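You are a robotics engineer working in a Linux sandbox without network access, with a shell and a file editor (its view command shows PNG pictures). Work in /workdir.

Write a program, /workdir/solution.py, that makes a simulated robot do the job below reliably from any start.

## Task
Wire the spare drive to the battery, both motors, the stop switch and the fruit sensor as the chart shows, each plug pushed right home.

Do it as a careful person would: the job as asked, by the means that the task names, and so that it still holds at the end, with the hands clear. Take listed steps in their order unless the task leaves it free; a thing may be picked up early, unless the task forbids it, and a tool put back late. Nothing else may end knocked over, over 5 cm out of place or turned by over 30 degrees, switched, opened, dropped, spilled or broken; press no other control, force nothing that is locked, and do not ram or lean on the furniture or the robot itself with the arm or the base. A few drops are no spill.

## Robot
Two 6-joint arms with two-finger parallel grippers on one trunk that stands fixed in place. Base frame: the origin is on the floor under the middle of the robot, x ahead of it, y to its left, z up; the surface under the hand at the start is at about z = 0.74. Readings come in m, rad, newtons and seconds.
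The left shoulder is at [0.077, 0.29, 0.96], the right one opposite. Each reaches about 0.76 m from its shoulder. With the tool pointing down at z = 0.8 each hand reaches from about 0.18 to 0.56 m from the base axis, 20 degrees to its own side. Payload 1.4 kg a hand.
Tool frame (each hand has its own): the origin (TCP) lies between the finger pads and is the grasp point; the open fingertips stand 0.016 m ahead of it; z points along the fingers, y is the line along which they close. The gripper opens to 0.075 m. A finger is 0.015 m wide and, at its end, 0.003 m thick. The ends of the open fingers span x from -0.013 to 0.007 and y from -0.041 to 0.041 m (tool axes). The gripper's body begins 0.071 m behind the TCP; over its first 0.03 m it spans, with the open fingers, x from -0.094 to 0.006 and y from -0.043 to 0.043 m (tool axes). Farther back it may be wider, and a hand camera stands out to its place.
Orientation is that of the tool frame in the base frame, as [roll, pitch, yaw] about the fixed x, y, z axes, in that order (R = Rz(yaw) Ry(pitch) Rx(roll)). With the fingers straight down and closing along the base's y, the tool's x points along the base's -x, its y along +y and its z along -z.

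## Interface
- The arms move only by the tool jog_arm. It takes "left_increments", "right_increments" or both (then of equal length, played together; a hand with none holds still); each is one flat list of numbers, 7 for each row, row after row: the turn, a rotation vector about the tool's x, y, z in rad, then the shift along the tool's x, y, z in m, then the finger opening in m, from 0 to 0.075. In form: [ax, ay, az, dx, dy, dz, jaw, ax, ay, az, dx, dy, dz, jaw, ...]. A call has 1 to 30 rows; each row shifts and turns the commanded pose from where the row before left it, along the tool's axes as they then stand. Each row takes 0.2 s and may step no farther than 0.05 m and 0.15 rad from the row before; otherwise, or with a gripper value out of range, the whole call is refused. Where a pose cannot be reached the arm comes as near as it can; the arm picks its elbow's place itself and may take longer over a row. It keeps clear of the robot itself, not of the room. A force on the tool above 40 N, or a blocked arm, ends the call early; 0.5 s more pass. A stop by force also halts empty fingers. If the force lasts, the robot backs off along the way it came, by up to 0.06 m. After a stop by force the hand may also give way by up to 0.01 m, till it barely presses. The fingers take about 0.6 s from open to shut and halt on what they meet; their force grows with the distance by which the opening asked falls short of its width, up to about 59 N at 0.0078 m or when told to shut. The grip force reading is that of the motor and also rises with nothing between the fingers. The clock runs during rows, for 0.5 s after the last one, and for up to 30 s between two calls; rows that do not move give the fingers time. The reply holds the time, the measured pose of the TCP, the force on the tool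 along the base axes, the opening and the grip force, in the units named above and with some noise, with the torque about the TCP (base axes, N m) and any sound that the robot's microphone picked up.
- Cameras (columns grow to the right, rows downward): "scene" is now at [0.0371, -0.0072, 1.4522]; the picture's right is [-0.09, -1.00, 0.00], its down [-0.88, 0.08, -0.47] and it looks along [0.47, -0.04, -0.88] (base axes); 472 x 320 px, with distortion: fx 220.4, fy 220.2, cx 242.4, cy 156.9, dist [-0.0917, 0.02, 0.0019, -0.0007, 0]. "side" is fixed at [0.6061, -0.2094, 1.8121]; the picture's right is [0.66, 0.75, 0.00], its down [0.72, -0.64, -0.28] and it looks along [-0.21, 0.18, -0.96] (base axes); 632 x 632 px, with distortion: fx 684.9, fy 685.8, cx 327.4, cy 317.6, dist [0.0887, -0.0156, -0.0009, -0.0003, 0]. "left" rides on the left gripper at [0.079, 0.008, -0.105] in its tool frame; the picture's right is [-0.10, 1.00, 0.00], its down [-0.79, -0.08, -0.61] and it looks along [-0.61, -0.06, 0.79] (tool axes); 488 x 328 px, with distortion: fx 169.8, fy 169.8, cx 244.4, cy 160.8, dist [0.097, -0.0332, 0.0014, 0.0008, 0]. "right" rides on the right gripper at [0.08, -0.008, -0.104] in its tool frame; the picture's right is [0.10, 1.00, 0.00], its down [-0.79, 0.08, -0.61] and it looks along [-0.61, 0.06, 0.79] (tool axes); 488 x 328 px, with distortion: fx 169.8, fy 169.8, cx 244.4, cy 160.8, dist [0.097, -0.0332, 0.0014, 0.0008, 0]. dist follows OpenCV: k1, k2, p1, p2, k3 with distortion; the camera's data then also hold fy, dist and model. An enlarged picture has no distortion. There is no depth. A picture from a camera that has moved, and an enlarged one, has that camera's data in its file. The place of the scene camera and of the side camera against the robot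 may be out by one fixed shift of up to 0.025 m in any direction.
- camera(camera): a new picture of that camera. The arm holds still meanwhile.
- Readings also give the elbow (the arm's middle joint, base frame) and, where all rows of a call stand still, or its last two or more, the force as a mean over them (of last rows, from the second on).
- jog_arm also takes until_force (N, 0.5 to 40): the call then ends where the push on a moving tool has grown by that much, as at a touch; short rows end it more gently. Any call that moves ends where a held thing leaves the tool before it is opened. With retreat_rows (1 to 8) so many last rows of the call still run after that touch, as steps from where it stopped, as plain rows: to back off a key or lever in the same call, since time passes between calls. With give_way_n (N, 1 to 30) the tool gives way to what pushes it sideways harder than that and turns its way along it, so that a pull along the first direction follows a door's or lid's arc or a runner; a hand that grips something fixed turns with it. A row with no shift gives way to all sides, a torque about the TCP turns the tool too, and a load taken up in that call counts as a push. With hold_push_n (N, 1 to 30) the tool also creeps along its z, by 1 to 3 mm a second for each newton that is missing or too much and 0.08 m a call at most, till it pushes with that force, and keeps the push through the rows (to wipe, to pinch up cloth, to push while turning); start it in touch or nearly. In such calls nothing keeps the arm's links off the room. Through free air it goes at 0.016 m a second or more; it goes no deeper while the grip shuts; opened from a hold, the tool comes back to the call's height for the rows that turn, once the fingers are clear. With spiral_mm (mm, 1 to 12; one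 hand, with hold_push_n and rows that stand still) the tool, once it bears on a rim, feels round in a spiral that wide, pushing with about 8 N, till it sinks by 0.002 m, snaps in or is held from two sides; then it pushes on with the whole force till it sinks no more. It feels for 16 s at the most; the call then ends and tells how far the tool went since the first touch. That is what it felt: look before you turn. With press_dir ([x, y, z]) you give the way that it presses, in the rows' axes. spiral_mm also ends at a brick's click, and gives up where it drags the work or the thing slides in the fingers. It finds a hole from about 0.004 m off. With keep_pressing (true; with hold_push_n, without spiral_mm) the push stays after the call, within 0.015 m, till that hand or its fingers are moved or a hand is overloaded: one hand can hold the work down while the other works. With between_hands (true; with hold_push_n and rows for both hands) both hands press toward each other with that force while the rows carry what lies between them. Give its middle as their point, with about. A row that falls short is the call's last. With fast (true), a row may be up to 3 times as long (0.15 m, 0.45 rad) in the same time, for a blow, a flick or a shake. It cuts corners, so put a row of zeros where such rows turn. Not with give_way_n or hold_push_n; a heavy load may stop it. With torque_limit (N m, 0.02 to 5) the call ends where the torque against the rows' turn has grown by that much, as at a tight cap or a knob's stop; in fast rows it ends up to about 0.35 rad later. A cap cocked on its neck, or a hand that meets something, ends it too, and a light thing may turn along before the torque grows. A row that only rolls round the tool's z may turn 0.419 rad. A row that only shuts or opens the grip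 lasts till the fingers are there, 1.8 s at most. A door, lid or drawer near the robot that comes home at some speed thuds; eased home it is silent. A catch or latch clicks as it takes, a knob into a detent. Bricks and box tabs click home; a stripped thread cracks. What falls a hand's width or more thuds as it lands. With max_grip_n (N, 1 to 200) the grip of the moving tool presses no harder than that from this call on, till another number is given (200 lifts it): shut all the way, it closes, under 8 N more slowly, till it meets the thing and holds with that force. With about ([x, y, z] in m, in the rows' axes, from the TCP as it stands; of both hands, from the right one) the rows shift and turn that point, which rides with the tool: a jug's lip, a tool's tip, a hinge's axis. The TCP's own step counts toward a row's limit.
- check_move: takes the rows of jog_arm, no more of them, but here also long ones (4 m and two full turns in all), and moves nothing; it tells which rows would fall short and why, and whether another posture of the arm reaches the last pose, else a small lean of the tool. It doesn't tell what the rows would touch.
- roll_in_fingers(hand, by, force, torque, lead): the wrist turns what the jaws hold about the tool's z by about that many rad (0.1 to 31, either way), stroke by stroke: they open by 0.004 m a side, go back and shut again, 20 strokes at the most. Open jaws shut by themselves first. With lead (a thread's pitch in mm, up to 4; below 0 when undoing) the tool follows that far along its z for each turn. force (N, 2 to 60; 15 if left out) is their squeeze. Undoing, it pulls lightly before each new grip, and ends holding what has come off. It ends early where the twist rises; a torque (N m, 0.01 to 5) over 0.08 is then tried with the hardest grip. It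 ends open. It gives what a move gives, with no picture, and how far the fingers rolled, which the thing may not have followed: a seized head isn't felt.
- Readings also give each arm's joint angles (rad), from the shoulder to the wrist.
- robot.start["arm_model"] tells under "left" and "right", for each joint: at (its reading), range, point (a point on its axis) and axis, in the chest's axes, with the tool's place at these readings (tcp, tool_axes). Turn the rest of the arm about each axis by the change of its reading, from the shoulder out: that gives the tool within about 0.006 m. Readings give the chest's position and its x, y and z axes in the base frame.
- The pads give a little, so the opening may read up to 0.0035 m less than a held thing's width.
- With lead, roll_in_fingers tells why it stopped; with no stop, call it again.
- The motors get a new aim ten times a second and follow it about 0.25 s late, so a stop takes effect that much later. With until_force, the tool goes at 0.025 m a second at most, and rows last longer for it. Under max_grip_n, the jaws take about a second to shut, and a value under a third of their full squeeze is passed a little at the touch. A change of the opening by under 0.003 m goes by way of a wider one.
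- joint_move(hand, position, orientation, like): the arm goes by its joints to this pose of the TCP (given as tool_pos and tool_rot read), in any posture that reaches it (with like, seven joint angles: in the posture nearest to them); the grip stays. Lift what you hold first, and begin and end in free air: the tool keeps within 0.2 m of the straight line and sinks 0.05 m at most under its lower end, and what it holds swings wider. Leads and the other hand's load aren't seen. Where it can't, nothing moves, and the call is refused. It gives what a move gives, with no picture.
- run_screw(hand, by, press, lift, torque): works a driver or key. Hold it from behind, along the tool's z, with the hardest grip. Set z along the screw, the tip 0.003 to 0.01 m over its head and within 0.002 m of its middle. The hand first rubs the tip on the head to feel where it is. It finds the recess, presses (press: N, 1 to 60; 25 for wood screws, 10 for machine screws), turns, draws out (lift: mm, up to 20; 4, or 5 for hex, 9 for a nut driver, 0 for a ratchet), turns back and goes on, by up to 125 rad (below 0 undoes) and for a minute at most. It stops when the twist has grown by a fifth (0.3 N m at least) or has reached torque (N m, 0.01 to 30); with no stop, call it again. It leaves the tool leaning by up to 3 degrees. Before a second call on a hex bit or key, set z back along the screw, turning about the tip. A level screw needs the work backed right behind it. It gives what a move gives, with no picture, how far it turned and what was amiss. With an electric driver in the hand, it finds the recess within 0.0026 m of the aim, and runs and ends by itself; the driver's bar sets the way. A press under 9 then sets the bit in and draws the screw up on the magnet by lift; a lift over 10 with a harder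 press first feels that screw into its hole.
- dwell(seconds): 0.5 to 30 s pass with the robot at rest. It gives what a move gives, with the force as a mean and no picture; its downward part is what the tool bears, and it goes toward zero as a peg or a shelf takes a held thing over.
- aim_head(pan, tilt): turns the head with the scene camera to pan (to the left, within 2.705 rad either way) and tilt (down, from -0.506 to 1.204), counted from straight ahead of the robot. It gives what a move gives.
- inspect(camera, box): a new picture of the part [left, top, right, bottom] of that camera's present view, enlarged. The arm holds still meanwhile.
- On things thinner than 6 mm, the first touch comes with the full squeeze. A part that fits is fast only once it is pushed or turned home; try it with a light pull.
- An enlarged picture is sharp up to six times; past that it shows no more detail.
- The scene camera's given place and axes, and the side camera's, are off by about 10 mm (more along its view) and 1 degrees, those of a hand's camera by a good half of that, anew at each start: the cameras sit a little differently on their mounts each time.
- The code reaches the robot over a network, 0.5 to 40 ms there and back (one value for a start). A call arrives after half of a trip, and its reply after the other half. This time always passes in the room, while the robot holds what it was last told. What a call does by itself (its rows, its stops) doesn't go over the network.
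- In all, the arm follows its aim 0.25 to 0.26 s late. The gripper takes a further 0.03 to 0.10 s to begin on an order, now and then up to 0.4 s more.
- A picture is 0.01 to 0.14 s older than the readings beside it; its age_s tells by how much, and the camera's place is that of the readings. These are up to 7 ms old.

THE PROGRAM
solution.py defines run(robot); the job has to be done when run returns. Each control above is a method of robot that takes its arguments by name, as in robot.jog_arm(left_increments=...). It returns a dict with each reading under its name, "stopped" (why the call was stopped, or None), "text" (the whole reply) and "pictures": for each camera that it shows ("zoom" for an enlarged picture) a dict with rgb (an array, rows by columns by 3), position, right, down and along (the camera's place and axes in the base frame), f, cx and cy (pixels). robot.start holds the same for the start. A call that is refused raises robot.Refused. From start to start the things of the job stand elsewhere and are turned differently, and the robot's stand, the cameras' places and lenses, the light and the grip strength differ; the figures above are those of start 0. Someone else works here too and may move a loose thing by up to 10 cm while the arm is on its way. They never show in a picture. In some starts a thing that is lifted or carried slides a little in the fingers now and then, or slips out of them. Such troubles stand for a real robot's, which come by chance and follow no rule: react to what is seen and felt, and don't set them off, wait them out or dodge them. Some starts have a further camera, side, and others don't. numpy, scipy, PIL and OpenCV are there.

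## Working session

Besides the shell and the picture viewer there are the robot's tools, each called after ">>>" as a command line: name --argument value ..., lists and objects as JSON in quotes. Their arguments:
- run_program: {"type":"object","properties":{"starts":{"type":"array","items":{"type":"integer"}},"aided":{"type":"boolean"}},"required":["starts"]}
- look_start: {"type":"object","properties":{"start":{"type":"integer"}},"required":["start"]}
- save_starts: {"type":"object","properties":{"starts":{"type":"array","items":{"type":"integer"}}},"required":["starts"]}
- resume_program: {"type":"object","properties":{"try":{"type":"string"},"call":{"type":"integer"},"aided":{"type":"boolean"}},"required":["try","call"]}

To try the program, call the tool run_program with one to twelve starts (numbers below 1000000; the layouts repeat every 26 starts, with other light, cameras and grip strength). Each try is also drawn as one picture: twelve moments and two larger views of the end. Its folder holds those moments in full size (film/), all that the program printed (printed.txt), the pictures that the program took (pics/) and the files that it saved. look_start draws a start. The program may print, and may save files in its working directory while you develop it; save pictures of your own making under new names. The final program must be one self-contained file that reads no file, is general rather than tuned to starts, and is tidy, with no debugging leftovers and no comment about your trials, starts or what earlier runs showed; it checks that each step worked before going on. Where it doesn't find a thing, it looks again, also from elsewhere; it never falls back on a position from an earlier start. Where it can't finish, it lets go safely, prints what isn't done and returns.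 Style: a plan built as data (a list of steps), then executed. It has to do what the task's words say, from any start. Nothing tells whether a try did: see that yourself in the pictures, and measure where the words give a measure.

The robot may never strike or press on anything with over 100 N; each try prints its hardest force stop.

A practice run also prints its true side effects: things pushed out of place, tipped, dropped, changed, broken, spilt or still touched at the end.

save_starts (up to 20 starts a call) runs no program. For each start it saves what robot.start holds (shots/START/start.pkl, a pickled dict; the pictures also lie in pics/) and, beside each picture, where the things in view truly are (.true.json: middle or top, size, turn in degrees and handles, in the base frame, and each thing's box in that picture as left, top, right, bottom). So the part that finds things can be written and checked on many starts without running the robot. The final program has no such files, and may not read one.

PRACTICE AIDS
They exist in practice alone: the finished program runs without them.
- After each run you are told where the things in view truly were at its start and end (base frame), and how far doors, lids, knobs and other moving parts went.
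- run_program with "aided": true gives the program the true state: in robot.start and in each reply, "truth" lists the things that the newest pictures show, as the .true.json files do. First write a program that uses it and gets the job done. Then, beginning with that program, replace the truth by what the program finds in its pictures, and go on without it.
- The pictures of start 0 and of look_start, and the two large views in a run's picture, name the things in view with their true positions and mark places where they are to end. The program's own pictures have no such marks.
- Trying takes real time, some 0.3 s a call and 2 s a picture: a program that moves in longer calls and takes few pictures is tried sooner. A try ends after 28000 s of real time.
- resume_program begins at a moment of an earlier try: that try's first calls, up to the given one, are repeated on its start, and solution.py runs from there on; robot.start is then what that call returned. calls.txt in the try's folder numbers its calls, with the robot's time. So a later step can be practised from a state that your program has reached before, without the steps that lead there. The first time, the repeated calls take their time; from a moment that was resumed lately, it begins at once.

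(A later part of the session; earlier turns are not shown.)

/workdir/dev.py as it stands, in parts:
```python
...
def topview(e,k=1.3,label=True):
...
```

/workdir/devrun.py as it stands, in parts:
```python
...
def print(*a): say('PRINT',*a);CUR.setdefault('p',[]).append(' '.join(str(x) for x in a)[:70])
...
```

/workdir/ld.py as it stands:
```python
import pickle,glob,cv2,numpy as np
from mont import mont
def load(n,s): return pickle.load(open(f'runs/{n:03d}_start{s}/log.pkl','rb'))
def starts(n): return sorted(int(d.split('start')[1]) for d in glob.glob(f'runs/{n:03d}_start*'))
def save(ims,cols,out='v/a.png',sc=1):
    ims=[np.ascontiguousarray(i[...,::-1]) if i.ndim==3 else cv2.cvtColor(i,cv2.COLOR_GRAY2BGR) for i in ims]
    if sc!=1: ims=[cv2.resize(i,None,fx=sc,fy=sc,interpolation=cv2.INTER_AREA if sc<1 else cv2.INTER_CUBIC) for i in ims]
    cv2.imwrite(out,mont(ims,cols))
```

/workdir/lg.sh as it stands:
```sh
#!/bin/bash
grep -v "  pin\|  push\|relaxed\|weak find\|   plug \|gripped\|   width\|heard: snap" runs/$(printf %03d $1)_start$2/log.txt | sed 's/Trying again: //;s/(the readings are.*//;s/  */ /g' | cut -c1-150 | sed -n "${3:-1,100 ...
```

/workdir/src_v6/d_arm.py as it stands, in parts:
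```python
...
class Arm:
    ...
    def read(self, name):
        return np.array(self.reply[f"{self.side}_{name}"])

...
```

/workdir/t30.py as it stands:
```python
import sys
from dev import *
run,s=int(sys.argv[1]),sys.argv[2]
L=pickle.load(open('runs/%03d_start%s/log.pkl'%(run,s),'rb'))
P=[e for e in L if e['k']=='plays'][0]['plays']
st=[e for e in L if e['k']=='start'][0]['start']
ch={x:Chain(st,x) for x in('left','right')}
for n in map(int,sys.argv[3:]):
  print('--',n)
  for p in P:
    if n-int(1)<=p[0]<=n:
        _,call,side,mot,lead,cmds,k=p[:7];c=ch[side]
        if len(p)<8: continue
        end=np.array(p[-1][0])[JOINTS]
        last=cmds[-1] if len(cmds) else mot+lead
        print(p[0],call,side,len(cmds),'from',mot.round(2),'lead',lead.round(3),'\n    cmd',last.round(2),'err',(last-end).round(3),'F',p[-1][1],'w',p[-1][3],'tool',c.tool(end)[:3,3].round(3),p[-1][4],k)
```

>>> run_program --starts '[2085,2094,2082,2096,2092,2095,2101,2103,2104,2089,2081,2083]'

```text
start 2085: the program ran to its end; ended at 675 s after 586 calls; force stops 0; side effects: none; picture: runs/032_start2085/film.png
truly, at the start (base frame, m): red lead middle [0.348, 0.158, 0.743]; red plug middle [0.363, 0.39, 0.748], turned 134.0 degrees; red plug middle [0.332, -0.074, 0.748], turned 50.0 degrees; blue lead middle [0.496, -0.166, 0.743]; blue plug middle [0.485, 0.066, 0.748], turned 46.0 degrees; blue plug middle [0.507, -0.399, 0.748], turned 127.0 degrees; yellow lead middle [0.354, -0.166, 0.743]; yellow plug middle [0.369, 0.067, 0.748], turned 106.0 degrees; yellow plug middle [0.34, -0.398, 0.748], turned 144.0 degrees; white lead middle [0.429, -0.198, 0.743]; white plug middle [0.428, 0.035, 0.748], turned 82.0 degrees; white plug middle [0.428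, -0.43, 0.748], turned 51.0 degrees; green lead middle [0.515, 0.208, 0.743]; green plug middle [0.534, 0.438, 0.748], turned 49.0 degrees; green plug middle [0.509, -0.025, 0.748], turned 62.0 degrees
truly, at the end (base frame, m): red lead middle [0.406, 0.212, 0.761]; red plug middle [0.519, 0.101, 0.78], turned -94.0 degrees; red plug middle [0.519, 0.32, 0.78], turned 89.0 degrees; blue lead middle [0.4, 0.118, 0.76]; blue plug middle [0.519, 0.051, 0.78], turned -80.0 degrees; blue plug middle [0.519, 0.198, 0.78], turned 89.0 degrees; yellow lead middle [0.404, -0.101, 0.76]; yellow plug middle [0.519, -0.198, 0.78], turned 90.0 degrees; yellow plug middle [0.519, -0.001, 0.78], turned -88.0 degrees; white lead middle [0.409, -0.175, 0.763]; white plug middle [0.519, -0.295, 0.781], turned 90.0 degrees; white plug middle [0.519, -0.051, 0.78], turned 96.0 degrees; green lead middle [0.416, -0.243, 0.766]; green plug middle [0.519, -0.101, 0.78], turned 99.0 degrees; green plug middle [0.519, -0.385, 0.781], turned -91.0 degrees
All ten plugs are home.

start 2094: the program ran to its end; ended at 709 s after 617 calls; force stops 0; side effects: none; picture: runs/032_start2094/film.png
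truly, at the start (base frame, m): red lead middle [0.322, 0.192, 0.743]; red plug middle [0.309, 0.424, 0.748], turned 141.0 degrees; red plug middle [0.335, -0.041, 0.748], turned 57.0 degrees; blue lead middle [0.441, 0.055, 0.744]; blue plug middle [0.371, 0.275, 0.748], turned -149.0 degrees; blue plug middle [0.524, -0.16, 0.748], turned 29.0 degrees; yellow lead middle [0.455, -0.195, 0.744]; yellow plug middle [0.413, 0.033, 0.748], turned -119.0 degrees; yellow plug middle [0.516, -0.42, 0.748], turned 107.0 degrees; white lead middle [0.436, -0.066, 0.743]; white plug middle [0.473, 0.164, 0.748], turned -78.0 degrees; white plug middle [0.403, -0.294, 0.748], turned -95.0 degrees; green lead middle [0.401, 0.178, 0.744]; green plug middle [0.415, 0.41, 0.748], turned -168.0 degrees; green plug middle [0.389, -0.053, 0.748], turned 27.0 degrees
truly, at the end (base frame, m): red lead middle [0.406, 0.309, 0.761]; red plug middle [0.519, 0.2, 0.78], turned 139.0 degrees; red plug middle [0.519, 0.419, 0.78], turned 92.0 degrees; blue lead middle [0.401, 0.217, 0.761]; blue plug middle [0.519, 0.151, 0.78], turned -146.0 degrees; blue plug middle [0.52, 0.298, 0.78], turned 90.0 degrees; yellow lead middle [0.424, 0.024, 0.763]; yellow plug middle [0.519, 0.1, 0.78], turned 89.0 degrees; yellow plug middle [0.519, -0.098, 0.78], turned -133.0 degrees; white lead middle [0.41, -0.072, 0.762]; white plug middle [0.519, -0.195, 0.78], turned 90.0 degrees; white plug middle [0.52, 0.05, 0.78], turned 77.0 degrees; green lead middle [0.416, -0.144, 0.765]; green plug middle [0.519, -0.285, 0.781], turned 90.0 degrees; green plug middle [0.519, -0.001, 0.78], turned -103.0 degrees
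Setback with the white lead: stopped in row 3 (right hand): the arm was blocked; the commanded pose is now the measured one.
All ten plugs are home.

start 2082: the program ran to its end; ended at 750 s after 669 calls; force stops 0; side effects: none; picture: runs/032_start2082/film.png
truly, at the start (base frame, m): red lead middle [0.311, 0.096, 0.743]; red plug middle [0.347, 0.326, 0.748], turned 129.0 degrees; red plug middle [0.274, -0.134, 0.748], turned 45.0 degrees; blue lead middle [0.432, -0.252, 0.743]; blue plug middle [0.428, -0.019, 0.748], turned 44.0 degrees; blue plug middle [0.436, -0.484, 0.748], turned 125.0 degrees; yellow lead middle [0.3, -0.283, 0.743]; yellow plug middle [0.3, -0.05, 0.748], turned 110.0 degrees; yellow plug middle [0.301, -0.515, 0.748], turned 147.0 degrees; white lead middle [0.367, -0.308, 0.743]; white plug middle [0.37, -0.075, 0.748], turned 81.0 degrees; white plug middle [0.363, -0.541, 0.748], turned 50.0 degrees; green lead middle [0.426, 0.071, 0.743]; green plug middle [0.449, 0.303, 0.748], turned 59.0 degrees; green plug middle [0.403, -0.16, 0.748], turned 63.0 degrees
truly, at the end (base frame, m): red lead middle [0.355, 0.112, 0.76]; red plug middle [0.468, 0.001, 0.78], turned -85.0 degrees; red plug middle [0.469, 0.22, 0.781], turned 90.0 degrees; blue lead middle [0.349, 0.024, 0.762]; blue plug middle [0.469, 0.099, 0.78], turned -93.0 degrees; blue plug middle [0.469, -0.049, 0.78], turned 79.0 degrees; yellow lead middle [0.354, -0.198, 0.76]; yellow plug middle [0.469, -0.298, 0.78], turned 91.0 degrees; yellow plug middle [0.469, -0.101, 0.78], turned -69.0 degrees; white lead middle [0.36, -0.272, 0.763]; white plug middle [0.469, -0.395, 0.781], turned 90.0 degrees; white plug middle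 [0.47, -0.15, 0.78], turned 74.0 degrees; green lead middle [0.366, -0.341, 0.765]; green plug middle [0.469, -0.484, 0.78], turned 86.0 degrees; green plug middle [0.469, -0.2, 0.781], turned 53.0 degrees
All ten plugs are home.

start 2096: the program ran to its end; ended at 726 s after 631 calls; force stops 0; side effects: none; picture: runs/032_start2096/film.png
truly, at the start (base frame, m): red lead middle [0.399, 0.098, 0.743]; red plug middle [0.414, 0.33, 0.748], turned 134.0 degrees; red plug middle [0.383, -0.135, 0.748], turned 50.0 degrees; blue lead middle [0.48, -0.203, 0.743]; blue plug middle [0.478, 0.029, 0.748], turned 44.0 degrees; blue plug middle [0.484, -0.436, 0.748], turned 125.0 degrees; yellow lead middle [0.322, -0.252, 0.743]; yellow plug middle [0.331, -0.02, 0.748], turned 107.0 degrees; yellow plug middle [0.313, -0.485, 0.748], turned 145.0 degrees; white lead middle [0.394, -0.266, 0.743]; white plug middle [0.414, -0.034, 0.748], turned 77.0 degrees; white plug middle [0.373, -0.498, 0.748], turned 46.0 degrees; green lead middle [0.444, 0.164, 0.743]; green plug middle [0.43, 0.396, 0.748], turned 68.0 degrees; green plug middle [0.458, -0.069, 0.748], turned 72.0 degrees
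truly, at the end (base frame, m): red lead middle [0.409, 0.162, 0.759]; red plug middle [0.519, 0.27, 0.78], turned 169.0 degrees; red plug middle [0.519, 0.05, 0.781], turned 75.0 degrees; blue lead middle [0.405, 0.057, 0.76]; blue plug middle [0.519, 0.149, 0.78], turned -107.0 degrees; blue plug middle [0.52, 0.0, 0.78], turned 90.0 degrees; yellow lead middle [0.404, -0.147, 0.76]; yellow plug middle [0.519, -0.248, 0.78], turned 90.0 degrees; yellow plug middle [0.519, -0.051, 0.78], turned -99.0 degrees; white lead middle [0.409, -0.225, 0.762]; white plug middle [0.519, -0.345, 0.78], turned 90.0 degrees; white plug middle [0.519, -0.101, 0.78], turned -94.0 degrees; green lead middle [0.417, -0.293, 0.765]; green plug middle [0.52, -0.435, 0.781], turned 90.0 degrees; green plug middle [0.519, -0.151, 0.78], turned 73.0 degrees
Setback with the red lead: the left arm falls short.
Setback with the blue lead: the left arm is held back.
All ten plugs are home.

start 2092: the program ran to its end; ended at 763 s after 646 calls; force stops 0; side effects: none; picture: runs/032_start2092/film.png
truly, at the start (base frame, m): red lead middle [0.498, 0.103, 0.743]; red plug middle [0.431, 0.321, 0.748], turned 147.0 degrees; red plug middle [0.504, -0.126, 0.748], turned -43.0 degrees; blue lead middle [0.481, -0.115, 0.743]; blue plug middle [0.469, 0.117, 0.748], turned 96.0 degrees; blue plug middle [0.484, -0.348, 0.748], turned 100.0 degrees; yellow lead middle [0.355, -0.22, 0.743]; yellow plug middle [0.332, 0.012, 0.748], turned 115.0 degrees; yellow plug middle [0.377, -0.452, 0.748], turned 153.0 degrees; white lead middle [0.413, -0.165, 0.743]; white plug middle [0.414, 0.068, 0.748], turned 82.0 degrees; white plug middle [0.411, -0.398,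 0.748], turned 51.0 degrees; green lead middle [0.51, 0.204, 0.744]; green plug middle [0.485, 0.429, 0.748], turned -125.0 degrees; green plug middle [0.52, -0.023, 0.748], turned 86.0 degrees
truly, at the end (base frame, m): red lead middle [0.406, 0.208, 0.761]; red plug middle [0.519, 0.101, 0.78], turned 158.0 degrees; red plug middle [0.52, 0.32, 0.78], turned 90.0 degrees; blue lead middle [0.399, 0.12, 0.762]; blue plug middle [0.519, 0.199, 0.781], turned -92.0 degrees; blue plug middle [0.519, 0.051, 0.78], turned 176.0 degrees; yellow lead middle [0.404, -0.102, 0.759]; yellow plug middle [0.519, -0.001, 0.78], turned 69.0 degrees; yellow plug middle [0.52, -0.198, 0.78], turned -89.0 degrees; white lead middle [0.409, -0.176, 0.763]; white plug middle [0.519, -0.295, 0.78], turned 91.0 degrees; white plug middle [0.519, -0.051, 0.78], turned 92.0 degrees; green lead middle [0.417, -0.244, 0.766]; green plug middle [0.519, -0.101, 0.78], turned 177.0 degrees; green plug middle [0.519, -0.385, 0.781], turned -89.0 degrees
All ten plugs are home.

start 2095: the program ran to its end; ended at 877 s after 779 calls; force stops 0; side effects: none; picture: runs/032_start2095/film.png
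truly, at the start (base frame, m): red lead middle [0.406, 0.201, 0.743]; red plug middle [0.402, 0.431, 0.748], turned -91.0 degrees; red plug middle [0.399, -0.03, 0.748], turned -100.0 degrees; blue lead middle [0.417, 0.051, 0.745]; blue plug middle [0.354, 0.273, 0.748], turned 5.0 degrees; blue plug middle [0.469, -0.176, 0.748], turned -110.0 degrees; yellow lead middle [0.384, -0.161, 0.743]; yellow plug middle [0.372, 0.071, 0.748], turned 113.0 degrees; yellow plug middle [0.396, -0.393, 0.748], turned 150.0 degrees; white lead middle [0.459, -0.059, 0.743]; white plug middle [0.49, 0.171, 0.748], turned 55.0 degrees; white plug middle [0.426, -0.29, 0.748], turned 54.0 degrees; green lead middle [0.506, 0.292, 0.743]; green plug middle [0.504, 0.525, 0.748], turned -1.0 degrees; green plug middle [0.505, 0.06, 0.748], turned -14.0 degrees
truly, at the end (base frame, m): red lead middle [0.406, 0.308, 0.761]; red plug middle [0.519, 0.2, 0.78], turned 133.0 degrees; red plug middle [0.519, 0.419, 0.78], turned 93.0 degrees; blue lead middle [0.415, 0.183, 0.763]; blue plug middle [0.519, 0.297, 0.78], turned -88.0 degrees; blue plug middle [0.519, 0.15, 0.779], turned 119.0 degrees; yellow lead middle [0.411, -0.026, 0.76]; yellow plug middle [0.519, -0.098, 0.78], turned 91.0 degrees; yellow plug middle [0.519, 0.099, 0.78], turned 144.0 degrees; white lead middle [0.413, -0.073, 0.767]; white plug middle [0.52, 0.05, 0.78], turned -117.0 degrees; white plug middle [0.519, -0.196, 0.78], turned -67.0 degrees; green lead middle [0.42, -0.129, 0.761]; green plug middle [0.519, -0.001, 0.78], turned -85.0 degrees; green plug middle [0.519, -0.285, 0.781], turned -175.0 degrees
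Setback with the white lead: stopped in row 3 (right hand): the arm was blocked; the commanded pose is now the measured one.
All ten plugs are home.

start 2101: the program ran to its end; ended at 710 s after 621 calls; force stops 0; side effects: none; picture: runs/032_start2101/film.png
truly, at the start (base frame, m): red lead middle [0.398, 0.177, 0.747]; red plug middle [0.358, 0.406, 0.748], turned 110.0 degrees; red plug middle [0.447, -0.049, 0.752], turned -70.0 degrees; blue lead middle [0.512, -0.183, 0.743]; blue plug middle [0.492, 0.049, 0.748], turned 48.0 degrees; blue plug middle [0.532, -0.415, 0.748], turned 129.0 degrees; yellow lead middle [0.361, -0.037, 0.744]; yellow plug middle [0.36, 0.196, 0.748], turned 40.0 degrees; yellow plug middle [0.374, -0.269, 0.748], turned 154.0 degrees; white lead middle [0.383, -0.141, 0.743]; white plug middle [0.329, 0.084, 0.748], turned -61.0 degrees; white plug middle [0.436, -0.367, 0.748], turned -64.0 degrees; green lead middle [0.435, 0.223, 0.743]; green plug middle [0.432, 0.456, 0.748], turned 52.0 degrees; green plug middle [0.439, -0.01, 0.748], turned -83.0 degrees
truly, at the end (base frame, m): red lead middle [0.406, 0.259, 0.761]; red plug middle [0.519, 0.151, 0.78], turned -90.0 degrees; red plug middle [0.519, 0.37, 0.78], turned 91.0 degrees; blue lead middle [0.401, 0.185, 0.763]; blue plug middle [0.519, 0.248, 0.781], turned -91.0 degrees; blue plug middle [0.519, 0.101, 0.779], turned 170.0 degrees; yellow lead middle [0.404, -0.049, 0.759]; yellow plug middle [0.519, -0.149, 0.78], turned 93.0 degrees; yellow plug middle [0.519, 0.049, 0.78], turned -99.0 degrees; white lead middle [0.41, -0.123, 0.763]; white plug middle [0.52, -0.245, 0.78], turned 90.0 degrees; white plug middle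 [0.52, 0.0, 0.78], turned 67.0 degrees; green lead middle [0.417, -0.192, 0.765]; green plug middle [0.519, -0.335, 0.78], turned 90.0 degrees; green plug middle [0.519, -0.051, 0.78], turned -94.0 degrees
All ten plugs are home.

start 2103: the program ran to its end; ended at 721 s after 625 calls; force stops 1, the hardest at 40 N; side effects: none; picture: runs/032_start2103/film.png
truly, at the start (base frame, m): red lead middle [0.312, 0.074, 0.743]; red plug middle [0.28, 0.304, 0.748], turned 145.0 degrees; red plug middle [0.343, -0.157, 0.748], turned 61.0 degrees; blue lead middle [0.428, -0.156, 0.743]; blue plug middle [0.447, 0.076, 0.748], turned 46.0 degrees; blue plug middle [0.405, -0.388, 0.748], turned 116.0 degrees; yellow lead middle [0.305, -0.315, 0.743]; yellow plug middle [0.281, -0.084, 0.748], turned 116.0 degrees; yellow plug middle [0.329, -0.547, 0.748], turned 153.0 degrees; white lead middle [0.383, -0.296, 0.743]; white plug middle [0.361, -0.064, 0.748], turned 88.0 degrees; white plug middle [0.405, -0.528, 0.748], turned 57.0 degrees; green lead middle [0.396, 0.08, 0.743]; green plug middle [0.381, 0.312, 0.748], turned 87.0 degrees; green plug middle [0.41, -0.152, 0.748], turned 88.0 degrees
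truly, at the end (base frame, m): red lead middle [0.358, 0.109, 0.758]; red plug middle [0.469, 0.22, 0.78], turned -90.0 degrees; red plug middle [0.469, 0.001, 0.78], turned 89.0 degrees; blue lead middle [0.349, 0.019, 0.761]; blue plug middle [0.469, 0.099, 0.78], turned -92.0 degrees; blue plug middle [0.469, -0.049, 0.78], turned 105.0 degrees; yellow lead middle [0.354, -0.196, 0.76]; yellow plug middle [0.469, -0.101, 0.78], turned 106.0 degrees; yellow plug middle [0.469, -0.298, 0.78], turned -90.0 degrees; white lead middle [0.359, -0.274, 0.762]; white plug middle [0.469, -0.395, 0.78], turned 90.0 degrees; white plug middle [0.469, -0.151, 0.78], turned -80.0 degrees; green lead middle [0.366, -0.342, 0.765]; green plug middle [0.469, -0.484, 0.781], turned 87.0 degrees; green plug middle [0.469, -0.201, 0.78], turned -62.0 degrees
Setback with the blue lead: stopped in row 3 (left hand): the force on the tool passed its limit at 40 N (the readings are from after the stop); the commanded pose is now the measured one.
All ten plugs are home.

start 2104: the program ran to its end; ended at 744 s after 631 calls; force stops 0; side effects: none; picture: runs/032_start2104/film.png
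truly, at the start (base frame, m): red lead middle [0.309, 0.033, 0.743]; red plug middle [0.362, 0.259, 0.748], turned -102.0 degrees; red plug middle [0.263, -0.195, 0.748], turned 87.0 degrees; blue lead middle [0.442, -0.16, 0.743]; blue plug middle [0.456, 0.072, 0.748], turned 40.0 degrees; blue plug middle [0.428, -0.393, 0.748], turned 120.0 degrees; yellow lead middle [0.292, -0.208, 0.745]; yellow plug middle [0.256, 0.021, 0.748], turned -109.0 degrees; yellow plug middle [0.323, -0.438, 0.748], turned -41.0 degrees; white lead middle [0.376, -0.105, 0.743]; white plug middle [0.385, 0.127, 0.748], turned 166.0 degrees; white plug middle [0.383, -0.337, 0.748], turned -66.0 degrees; green lead middle [0.352, 0.133, 0.744]; green plug middle [0.302, 0.36, 0.748], turned -44.0 degrees; green plug middle [0.409, -0.093, 0.748], turned -76.0 degrees
truly, at the end (base frame, m): red lead middle [0.356, 0.164, 0.759]; red plug middle [0.469, 0.051, 0.78], turned -96.0 degrees; red plug middle [0.47, 0.27, 0.78], turned -27.0 degrees; blue lead middle [0.349, 0.074, 0.761]; blue plug middle [0.469, 0.149, 0.78], turned -93.0 degrees; blue plug middle [0.469, 0.001, 0.78], turned 88.0 degrees; yellow lead middle [0.354, -0.148, 0.76]; yellow plug middle [0.469, -0.051, 0.78], turned 102.0 degrees; yellow plug middle [0.469, -0.248, 0.78], turned -89.0 degrees; white lead middle [0.359, -0.224, 0.763]; white plug middle [0.469, -0.345, 0.781], turned 90.0 degrees; white plug middle [0.469, -0.101, 0.781], turned -73.0 degrees; green lead middle [0.366, -0.292, 0.765]; green plug middle [0.469, -0.434, 0.78], turned 87.0 degrees; green plug middle [0.469, -0.151, 0.781], turned -15.0 degrees
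All ten plugs are home.

start 2089: the program ran to its end; ended at 704 s after 617 calls; force stops 0; side effects: none; picture: runs/032_start2089/film.png
truly, at the start (base frame, m): red lead middle [0.282, 0.217, 0.743]; red plug middle [0.286, 0.45, 0.748], turned 88.0 degrees; red plug middle [0.281, -0.016, 0.748], turned 81.0 degrees; blue lead middle [0.423, -0.021, 0.745]; blue plug middle [0.416, 0.209, 0.748], turned -116.0 degrees; blue plug middle [0.422, -0.252, 0.748], turned -91.0 degrees; yellow lead middle [0.283, -0.121, 0.743]; yellow plug middle [0.262, 0.111, 0.748], turned 109.0 degrees; yellow plug middle [0.304, -0.352, 0.748], turned 127.0 degrees; white lead middle [0.385, -0.121, 0.743]; white plug middle [0.42, 0.106, 0.748], turned 132.0 degrees; white plug middle [0.404, -0.351, 0.748], turned 110.0 degrees; green lead middle [0.363, 0.132, 0.743]; green plug middle [0.384, 0.364, 0.748], turned -73.0 degrees; green plug middle [0.346, -0.1, 0.748], turned -60.0 degrees; wiring chart middle [0.712, 0.076, 0.873], turned -92.0 degrees
truly, at the end (base frame, m): red lead middle [0.356, 0.254, 0.762]; red plug middle [0.469, 0.15, 0.78], turned 132.0 degrees; red plug middle [0.469, 0.37, 0.781], turned 91.0 degrees; blue lead middle [0.351, 0.18, 0.765]; blue plug middle [0.469, 0.248, 0.781], turned 90.0 degrees; blue plug middle [0.469, 0.101, 0.78], turned -98.0 degrees; yellow lead middle [0.354, -0.051, 0.76]; yellow plug middle [0.469, 0.049, 0.78], turned -43.0 degrees; yellow plug middle [0.469, -0.149, 0.78], turned -88.0 degrees; white lead middle [0.36, -0.128, 0.764]; white plug middle [0.469, -0.001, 0.78], turned -93.0 degrees; white plug middle [0.469, -0.245, 0.78], turned 90.0 degrees; green lead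 middle [0.367, -0.194, 0.762]; green plug middle [0.469, -0.335, 0.781], turned 90.0 degrees; green plug middle [0.469, -0.051, 0.78], turned -180.0 degrees
Setback with the blue lead: stopped in row 3 (left hand): the arm was blocked; the commanded pose is now the measured one.
All ten plugs are home.

start 2081: the program ran to its end; ended at 733 s after 640 calls; force stops 0; side effects: none; picture: runs/032_start2081/film.png
truly, at the start (base frame, m): red lead middle [0.313, 0.052, 0.743]; red plug middle [0.365, 0.278, 0.748], turned 89.0 degrees; red plug middle [0.261, -0.175, 0.748], turned 48.0 degrees; blue lead middle [0.363, -0.195, 0.743]; blue plug middle [0.374, 0.038, 0.748], turned 41.0 degrees; blue plug middle [0.352, -0.427, 0.748], turned 121.0 degrees; yellow lead middle [0.28, -0.224, 0.743]; yellow plug middle [0.289, 0.008, 0.748], turned 86.0 degrees; yellow plug middle [0.271, -0.457, 0.748], turned 110.0 degrees; white lead middle [0.372, -0.277, 0.743]; white plug middle [0.38, -0.044, 0.748], turned 80.0 degrees; white plug middle [0.363, -0.51, 0.748], turned 49.0 degrees; green lead middle [0.415, 0.084, 0.743]; green plug middle [0.418, 0.316, 0.748], turned 64.0 degrees; green plug middle [0.413, -0.149, 0.748], turned 68.0 degrees; wiring chart middle [0.698, 0.003, 0.873], turned -87.0 degrees
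truly, at the end (base frame, m): red lead middle [0.355, 0.111, 0.76]; red plug middle [0.469, 0.001, 0.78], turned -86.0 degrees; red plug middle [0.47, 0.22, 0.78], turned 90.0 degrees; blue lead middle [0.349, 0.03, 0.76]; blue plug middle [0.469, 0.099, 0.779], turned -92.0 degrees; blue plug middle [0.469, -0.049, 0.78], turned 87.0 degrees; yellow lead middle [0.354, -0.197, 0.761]; yellow plug middle [0.469, -0.299, 0.78], turned 92.0 degrees; yellow plug middle [0.469, -0.101, 0.78], turned -79.0 degrees; white lead middle [0.359, -0.273, 0.764]; white plug middle [0.469, -0.394, 0.78], turned 88.0 degrees; white plug middle [0.469, -0.151, 0.78], turned -78.0 degrees; green lead middle [0.366, -0.342, 0.766]; green plug middle [0.469, -0.484, 0.781], turned 87.0 degrees; green plug middle [0.469, -0.201, 0.781], turned -54.0 degrees
Setback with the yellow lead: the right arm falls short.
All ten plugs are home.

start 2083: the program ran to its end; ended at 717 s after 623 calls; force stops 0; side effects: none; picture: runs/032_start2083/film.png
truly, at the start (base frame, m): red lead middle [0.402, 0.097, 0.743]; red plug middle [0.459, 0.323, 0.748], turned 145.0 degrees; red plug middle [0.339, -0.127, 0.748], turned 97.0 degrees; blue lead middle [0.451, -0.298, 0.743]; blue plug middle [0.452, -0.066, 0.748], turned 43.0 degrees; blue plug middle [0.451, -0.531, 0.748], turned 124.0 degrees; yellow lead middle [0.316, -0.228, 0.743]; yellow plug middle [0.326, 0.005, 0.748], turned 106.0 degrees; yellow plug middle [0.307, -0.46, 0.748], turned 142.0 degrees; white lead middle [0.415, -0.232, 0.743]; white plug middle [0.424, 0.001, 0.748], turned 94.0 degrees; white plug middle [0.407, -0.465, 0.748], turned 87.0 degrees; green lead middle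 [0.401, 0.033, 0.744]; green plug middle [0.393, 0.266, 0.748], turned 41.0 degrees; green plug middle [0.402, -0.2, 0.748], turned 120.0 degrees; wiring chart middle [0.697, -0.206, 0.873], turned -94.0 degrees
truly, at the end (base frame, m): red lead middle [0.358, 0.113, 0.758]; red plug middle [0.469, 0.221, 0.78], turned -91.0 degrees; red plug middle [0.469, 0.001, 0.78], turned 93.0 degrees; blue lead middle [0.384, -0.023, 0.768]; blue plug middle [0.469, 0.098, 0.781], turned -90.0 degrees; blue plug middle [0.469, -0.051, 0.78], turned 121.0 degrees; yellow lead middle [0.353, -0.201, 0.759]; yellow plug middle [0.469, -0.298, 0.78], turned 90.0 degrees; yellow plug middle [0.469, -0.101, 0.78], turned -90.0 degrees; white lead middle [0.359, -0.273, 0.763]; white plug middle [0.469, -0.395, 0.78], turned 90.0 degrees; white plug middle [0.469, -0.151, 0.78], turned -75.0 degrees; green lead middle [0.367, -0.339, 0.765]; green plug middle [0.469, -0.484, 0.781], turned 87.0 degrees; green plug middle [0.47, -0.2, 0.78], turned 39.0 degrees
All ten plugs are home.
```

```bash
cd /workdir; ls runs/032_start2094 runs/032_start2094/film | tr '\n' ' '; echo; head -3 runs/032_start2094/calls.txt; grep -il "blocked" runs/0[23]*/log.txt | tr '\n' ' '; grep -v "jog_arm$\|inspect$\|check_move$" runs/032_start2094/calls.txt | head -5; echo; grep -n "heard: snap" runs/030_start1024/log.txt | wc -l; grep "survey" runs/030_start1024/log.txt | tail -1
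```

```text
runs/032_start2094: calls.txt film film.png pics printed.txt solution.py  runs/032_start2094/film: 00_0s.png 01_29s.png 02_73s.png 03_99s.png 04_126s.png 05_157s.png 06_217s.png 07_273s.png 08_344s.png 09_433s.png 10_602s.png 11_709s.png 
1 4.6 s jog_arm
2 9.9 s jog_arm
3 11.0 s aim_head
runs/021_start4/log.txt runs/022_start1/log.txt runs/022_start3/log.txt runs/025_start9/log.txt 3 11.0 s aim_head

12
267 survey t=930 cpu=64 [-0.0, 0.3, 0.4, -0.0, 0.7, 0.2, -0.1, -0.5, -0.7, -0.5]  0 
```

View /workdir/runs/032_start2082/film.png

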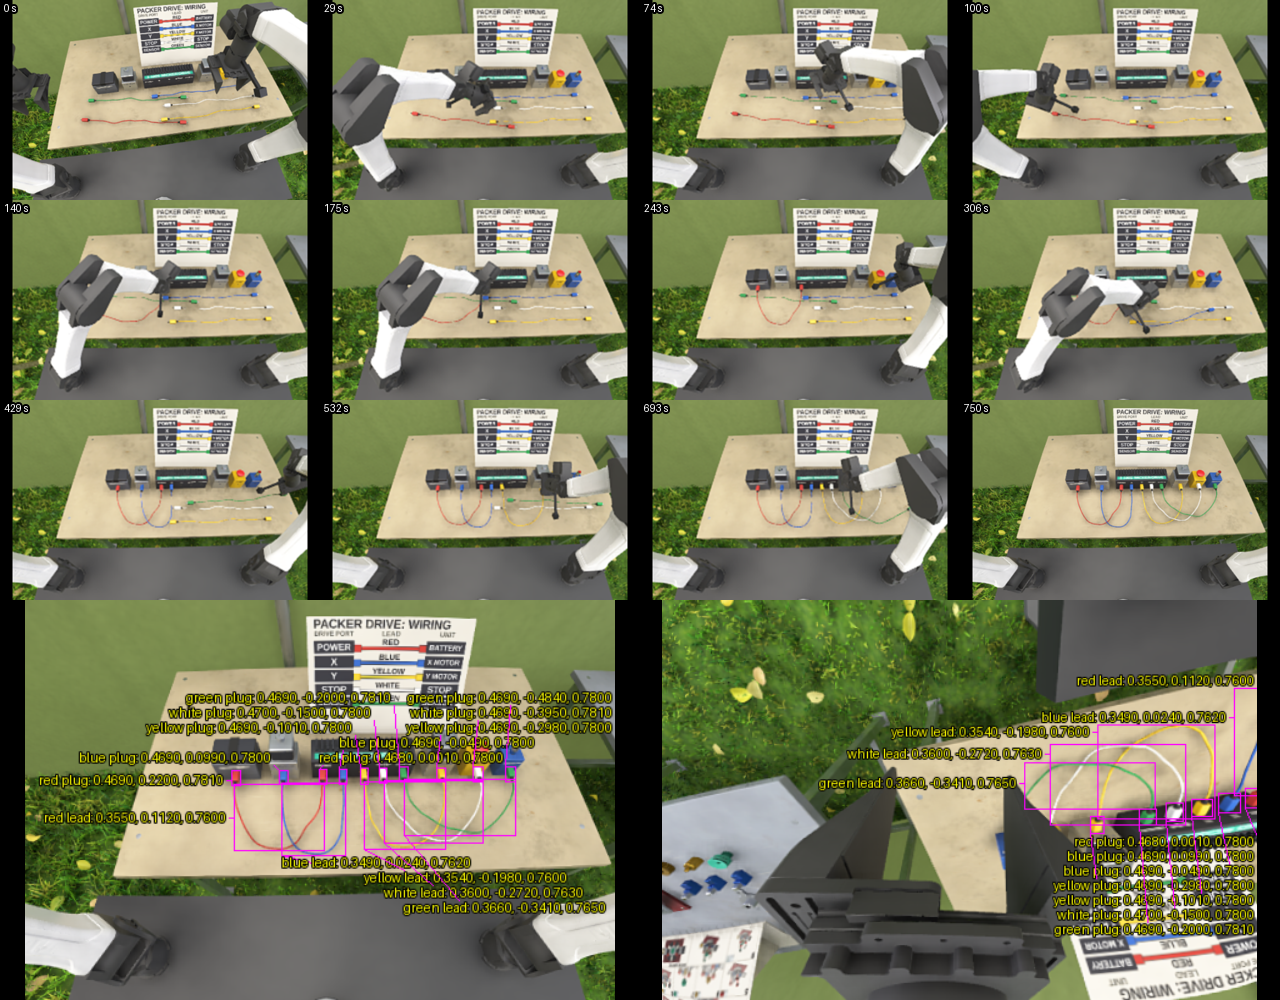

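```bash
cd /workdir && python - <<'EOF'
import glob,re
n=0;odd=[]
for f in sorted(glob.glob('runs/02[67]_*/log.txt')+glob.glob('runs/03[01]_*/log.txt')):
    for m in re.split(r'\n(?=\d+ MOVE)',open(f).read())[1:]:
        if ' insert ' in m.split('\n')[0] and 'push' in m:
            n+=1;k=len(re.findall(r'push \[11.*',m))
            if 'snap' not in m or k>1: odd.append((f[5:18],m.split()[0],'snap' in m,k,'NO ENTRY' in m))
print(n,odd)
EOF
for f in 025_start9 022_start3 022_start1; do grep -m1 -B4 "blocked" runs/$f/log.txt | cut -c1-130; done
```

```text
320 [('027_start28/l', '170', False, 0, True)]
41 survey t=192 cpu=16 [-0.4, -0.7]  6 MISSING
42 MOVE call 164 insert left blue [   7  -11  -95  -63 -302    8] cov [] grasp 1.2 -> X port [ -90 -150   40] [   0  -90 -120  480
43    plug [  -1.    -0.2  -95.   -62.  -307.8    8.7] tool z 80.7
44    plug [  -0.9   -0.1  -94.8  -60.6 -306.8   10.4] tool z 49.2
45    TEXT stopped in row 3 (left hand): the arm was blocked; the commanded pose is now the measured one
253    pin [ 1.4 -0.  -1.1] -> [ 0.4  0.5 -2.2] F [-5.5  0.6 -3.2] 0
254    push [ 5.  -0.7  2.9] 
255    pin [ 1.1  0.2 -1.2] -> [ 0.2  0.5 -2.1] F [-6.6  0.8 -3.5] 0
256    push [ 7.  -0.9  4.1] 
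257    TEXT stopped in row 5 (right hand): the arm was blocked; the commanded pose is now the measured one
35    pin [ 3.7  1.1 -3.4] -> [ 3.2  0.6 -3.6] F [-6.4  3.1  2.3] 5
36    push [ 5.  -0.5  3. ] 
37    pin [ 5.1  1.5 -0.7] -> [ 3.2  0.5 -3.4] F [-6.1  1.3 -3.7] 5
38    push [ 7.  -0.6  4.2] 
39    TEXT stopped in row 5 (left hand): the arm was blocked; the commanded pose is now the measured one
```

```bash
cd /workdir && cat final_v1.py devrun.py > solution.py && python -c "import solution" && python t30.py 25 9 45 2>&1 | tail -4 | cut -c1-220
```

```text
45 173 left 1 from [ 0.99  1.27  0.72  0.32  1.3  -0.72] lead [ 0.006 -0.028  0.02   0.012  0.01  -0.013] 
    cmd [ 1.    1.24  0.74  0.3   1.28 -0.73] err [ 0.007 -0.028 -0.    -0.012 -0.015 -0.013] F [2.0, -2.8, -0.9] w 0.0249 tool [ 0.412 -0.272  0.795]  {}
45 174 left 1 from [ 0.99  1.27  0.75  0.31  1.3  -0.72] lead [ 0.006 -0.028  0.008 -0.014 -0.013 -0.013] 
    cmd [ 1.    1.24  0.75  0.26  1.27 -0.73] err [ 0.007 -0.027  0.004 -0.024 -0.005 -0.014] F [-0.3, 0.0, -0.5] w 0.0249 tool [ 0.412 -0.278  0.8  ]  {}
```

>>> run_program --starts '[2094,2095,2089,2096]'

```text
start 2094: the program ran to its end; ended at 735 s after 652 calls; force stops 0; side effects: none; picture: runs/033_start2094/film.png
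truly, at the start (base frame, m): red lead middle [0.322, 0.192, 0.743]; red plug middle [0.309, 0.424, 0.748], turned 141.0 degrees; red plug middle [0.335, -0.041, 0.748], turned 57.0 degrees; blue lead middle [0.441, 0.055, 0.744]; blue plug middle [0.371, 0.275, 0.748], turned -149.0 degrees; blue plug middle [0.524, -0.16, 0.748], turned 29.0 degrees; yellow lead middle [0.455, -0.195, 0.744]; yellow plug middle [0.413, 0.033, 0.748], turned -119.0 degrees; yellow plug middle [0.516, -0.42, 0.748], turned 107.0 degrees; white lead middle [0.436, -0.066, 0.743]; white plug middle [0.473, 0.164, 0.748], turned -78.0 degrees; white plug middle [0.403, -0.294, 0.748], turned -95.0 degrees; green lead middle [0.401, 0.178, 0.744]; green plug middle [0.415, 0.41, 0.748], turned -168.0 degrees; green plug middle [0.389, -0.053, 0.748], turned 27.0 degrees
truly, at the end (base frame, m): red lead middle [0.406, 0.307, 0.76]; red plug middle [0.519, 0.2, 0.78], turned 151.0 degrees; red plug middle [0.519, 0.419, 0.78], turned 92.0 degrees; blue lead middle [0.412, 0.189, 0.761]; blue plug middle [0.519, 0.149, 0.78], turned 78.0 degrees; blue plug middle [0.519, 0.298, 0.78], turned 91.0 degrees; yellow lead middle [0.408, 0.007, 0.762]; yellow plug middle [0.519, 0.101, 0.78], turned -93.0 degrees; yellow plug middle [0.52, -0.098, 0.78], turned 84.0 degrees; white lead middle [0.41, -0.074, 0.764]; white plug middle [0.519, -0.196, 0.78], turned 93.0 degrees; white plug middle [0.519, 0.05, 0.781], turned 80.0 degrees; green lead middle [0.417, -0.143, 0.766]; green plug middle [0.519, -0.285, 0.781], turned 90.0 degrees; green plug middle [0.519, -0.001, 0.781], turned 31.0 degrees
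moves RRBBBgYyYWWGG cpu 47 calls 652 ['blue lead: the blue plug is not where it was seen.', 'All ten plugs are home.']

start 2095: the program ran to its end; ended at 771 s after 680 calls; force stops 0; side effects: none; picture: runs/033_start2095/film.png
truly, at the start (base frame, m): red lead middle [0.406, 0.201, 0.743]; red plug middle [0.402, 0.431, 0.748], turned -91.0 degrees; red plug middle [0.399, -0.03, 0.748], turned -100.0 degrees; blue lead middle [0.417, 0.051, 0.745]; blue plug middle [0.354, 0.273, 0.748], turned 5.0 degrees; blue plug middle [0.469, -0.176, 0.748], turned -110.0 degrees; yellow lead middle [0.384, -0.161, 0.743]; yellow plug middle [0.372, 0.071, 0.748], turned 113.0 degrees; yellow plug middle [0.396, -0.393, 0.748], turned 150.0 degrees; white lead middle [0.459, -0.059, 0.743]; white plug middle [0.49, 0.171, 0.748], turned 55.0 degrees; white plug middle [0.426, -0.29, 0.748], turned 54.0 degrees; green lead middle [0.506, 0.292, 0.743]; green plug middle [0.504, 0.525, 0.748], turned -1.0 degrees; green plug middle [0.505, 0.06, 0.748], turned -14.0 degrees
truly, at the end (base frame, m): red lead middle [0.406, 0.309, 0.761]; red plug middle [0.519, 0.2, 0.78], turned 143.0 degrees; red plug middle [0.519, 0.419, 0.78], turned 93.0 degrees; blue lead middle [0.409, 0.192, 0.762]; blue plug middle [0.519, 0.298, 0.781], turned -89.0 degrees; blue plug middle [0.519, 0.149, 0.78], turned -141.0 degrees; yellow lead middle [0.405, 0.001, 0.761]; yellow plug middle [0.519, -0.098, 0.78], turned 91.0 degrees; yellow plug middle [0.52, 0.1, 0.78], turned 102.0 degrees; white lead middle [0.411, -0.076, 0.761]; white plug middle [0.519, 0.049, 0.78], turned 83.0 degrees; white plug middle [0.52, -0.195, 0.78], turned 26.0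 degrees; green lead middle [0.417, -0.152, 0.766]; green plug middle [0.519, -0.285, 0.781], turned 90.0 degrees; green plug middle [0.519, -0.001, 0.78], turned -101.0 degrees
moves RRBBgYYWWwWGG cpu 48 calls 680 ['yellow lead: stopped in row 3 (right hand): the arm w', 'white lead: stopped in row 5 (right hand): the arm wa', 'All ten plugs are home.']

start 2089: the program ran to its end; ended at 688 s after 589 calls; force stops 0; side effects: green lead a on the floor; green lead b on the floor; picture: runs/033_start2089/film.png
truly, at the start (base frame, m): red lead middle [0.282, 0.217, 0.743]; red plug middle [0.286, 0.45, 0.748], turned 88.0 degrees; red plug middle [0.281, -0.016, 0.748], turned 81.0 degrees; blue lead middle [0.423, -0.021, 0.745]; blue plug middle [0.416, 0.209, 0.748], turned -116.0 degrees; blue plug middle [0.422, -0.252, 0.748], turned -91.0 degrees; yellow lead middle [0.283, -0.121, 0.743]; yellow plug middle [0.262, 0.111, 0.748], turned 109.0 degrees; yellow plug middle [0.304, -0.352, 0.748], turned 127.0 degrees; white lead middle [0.385, -0.121, 0.743]; white plug middle [0.42, 0.106, 0.748], turned 132.0 degrees; white plug middle [0.404, -0.351, 0.748], turned 110.0 degrees; green lead middle [0.363, 0.132, 0.743]; green plug middle [0.384, 0.364, 0.748], turned -73.0 degrees; green plug middle [0.346, -0.1, 0.748], turned -60.0 degrees; wiring chart middle [0.712, 0.076, 0.873], turned -92.0 degrees
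truly, at the end (base frame, m): red lead middle [0.356, 0.258, 0.761]; red plug middle [0.469, 0.151, 0.78], turned -103.0 degrees; red plug middle [0.469, 0.37, 0.78], turned 90.0 degrees; blue lead middle [0.35, 0.176, 0.765]; blue plug middle [0.469, 0.248, 0.781], turned 90.0 degrees; blue plug middle [0.469, 0.101, 0.78], turned -97.0 degrees; yellow lead middle [0.355, -0.054, 0.758]; yellow plug middle [0.469, 0.049, 0.78], turned 87.0 degrees; yellow plug middle [0.469, -0.149, 0.78], turned -76.0 degrees; white lead middle [0.36, -0.121, 0.763]; white plug middle [0.469, -0.001, 0.78], turned -87.0 degrees; white plug middle [0.47, -0.245, 0.78], turned -94.0 degrees; green lead middle [0.189, -0.111, 0.006]; green plug middle [0.015, -0.179, 0.008], turned 68.0 degrees; green plug middle [0.26, 0.091, 0.008], turned -5.0 degrees
moves RRBBgYyYWW cpu 46 calls 589 ['Not done: no plug is home in the SENSOR port, fruit sen']

start 2096: the program ran to its end; ended at 1050 s after 892 calls; force stops 0; side effects: none; picture: runs/033_start2096/film.png
truly, at the start (base frame, m): red lead middle [0.399, 0.098, 0.743]; red plug middle [0.414, 0.33, 0.748], turned 134.0 degrees; red plug middle [0.383, -0.135, 0.748], turned 50.0 degrees; blue lead middle [0.48, -0.203, 0.743]; blue plug middle [0.478, 0.029, 0.748], turned 44.0 degrees; blue plug middle [0.484, -0.436, 0.748], turned 125.0 degrees; yellow lead middle [0.322, -0.252, 0.743]; yellow plug middle [0.331, -0.02, 0.748], turned 107.0 degrees; yellow plug middle [0.313, -0.485, 0.748], turned 145.0 degrees; white lead middle [0.394, -0.266, 0.743]; white plug middle [0.414, -0.034, 0.748], turned 77.0 degrees; white plug middle [0.373, -0.498, 0.748], turned 46.0 degrees; green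 lead middle [0.444, 0.164, 0.743]; green plug middle [0.43, 0.396, 0.748], turned 68.0 degrees; green plug middle [0.458, -0.069, 0.748], turned 72.0 degrees
truly, at the end (base frame, m): red lead middle [0.41, 0.149, 0.758]; red plug middle [0.519, 0.269, 0.78], turned -88.0 degrees; red plug middle [0.519, 0.05, 0.78], turned 105.0 degrees; blue lead middle [0.421, 0.031, 0.76]; blue plug middle [0.519, 0.148, 0.78], turned -89.0 degrees; blue plug middle [0.519, -0.002, 0.78], turned -86.0 degrees; yellow lead middle [0.411, -0.177, 0.765]; yellow plug middle [0.519, -0.248, 0.78], turned 90.0 degrees; yellow plug middle [0.519, -0.051, 0.78], turned -61.0 degrees; white lead middle [0.409, -0.232, 0.767]; white plug middle [0.519, -0.345, 0.78], turned 90.0 degrees; white plug middle [0.519, -0.101, 0.78], turned -66.0 degrees; green lead middle [0.416, -0.29, 0.766]; green plug middle [0.519, -0.151, 0.78], turned 145.0 degrees; green plug middle [0.519, -0.434, 0.78], turned -94.0 degrees
moves RRbbBbbBbBBggYYWWGG cpu 71 calls 892 ['blue lead: the left arm is held back.', 'blue lead: the left arm is held back.', 'All ten plugs are home.']
```

```bash
cd /workdir && cp final_v1.py solution.py; ./lg.sh 33 2089 1,200 | grep -v "aloft\|cal \|search" | cut -c1-140 | sed -n 9,24p; cat sv.py | head -12; python - <<'EOF'
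from dev import *
L=load(33,2089);S=[e for e in L if e['k']=='survey']
ims=[topview(e,0.85) for e in S[4:8]]
cv2.imwrite('v/a.png',np.vstack(ims)[...,::-1])
EOF
```

```text
74 survey t=303 cpu=25 [0.0, -0.5, 0.6, -0.4] 6 
75 MOVE call 279 lay_down right green [ 7 -10 -97 -139 -150 8] cov [-26 -24 -22 -20 -18] grasp 3.7 -> None [ -90 -140 -520] [ 0 -150 -80 10]
82 survey t=356 cpu=28 [0.0, -0.6, 0.6, -0.4] 6 
83 MOVE call 320 insert right yellow [ 6 0 95 -223 62 8] cov [] grasp 0.0 -> Y port [ 90 -110 0] [ 0 -284 -80 -460]
100 TEXT right hand out of reach, approached as far as the arm can: row 25 (row 25: joint 4 at its end (1 is at the shoulder); short by 0.02
101 survey t=424 cpu=31 [0.0, -0.7, 0.6, 0.2, -0.4] 5 
102 MOVE call 372 lay_down right yellow [ -10 -5 -79 -81 -397 8] cov [] grasp 4.9 -> None [ -60 -110 -200] None
108 survey t=452 cpu=33 [0.0, -0.6, 0.6, 0.3, -0.4] 5 
109 MOVE call 397 insert right yellow [ -9 -8 -34 -116 -202 8] cov [] grasp 0.0 -> Y motor [ -60 -100 -240] None
127 survey t=495 cpu=36 [0.0, -0.6, 0.6, 0.4, 0.5, -0.4] 4 
128 MOVE call 442 insert right white [ -6 -2 47 -146 -370 8] cov [] grasp 1.5 -> STOP port [ 90 -90 -140] [ 0 -384 -100 -460]
134 TEXT heard: thud, thud
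148 TEXT right hand out of reach, approached as far as the arm can: row 23 (row 23: joint 4 at its end (1 is at the shoulder); short by 0.00
149 survey t=550 cpu=39 [0.0, 0.3, -0.7, 0.6, 0.4, 0.6, -0.4] 1 MISSING
150 MOVE call 487 insert right white [ -2 -4 -76 -117 -356 8] cov [] grasp 0.0 -> stop switch [ -75 -110 -300] None
166 survey t=592 cpu=41 [0.0, 0.4, -0.7, 0.6, 0.4, 0.6, -0.4, -0.2] 0 MISSING
from dev import *
import sys
# usage: sv.py RUN S:a-b S:a-b ...   (survey indices)
ims=[]
for arg in sys.argv[2:]:
    s,_,r=arg.partition(':');L=load(int(sys.argv[1]),int(s));S=[e for e in L if e['k']=='survey']
    txt=open('runs/%03d_start%s/log.txt'%(int(sys.argv[1]),s)).read().split('\n')
    idx=range(len(S)) if not r else [i for p in r.split(',') for i in range(int(p.split('-')[0]),min(len(S),int(p.split('-')[-1])+1))]
    for i in idx:
        e=S[i];im=topview(e,1.0,False);im=cv2.resize(im,None,fx=.43,fy=.43,interpolation=cv2.INTER_AREA)
        nxt=txt[e['n']].split() if e['n']<len(txt) else []
        end=S[i+1]['n'] if i+1<len(S) else len(txt)
```

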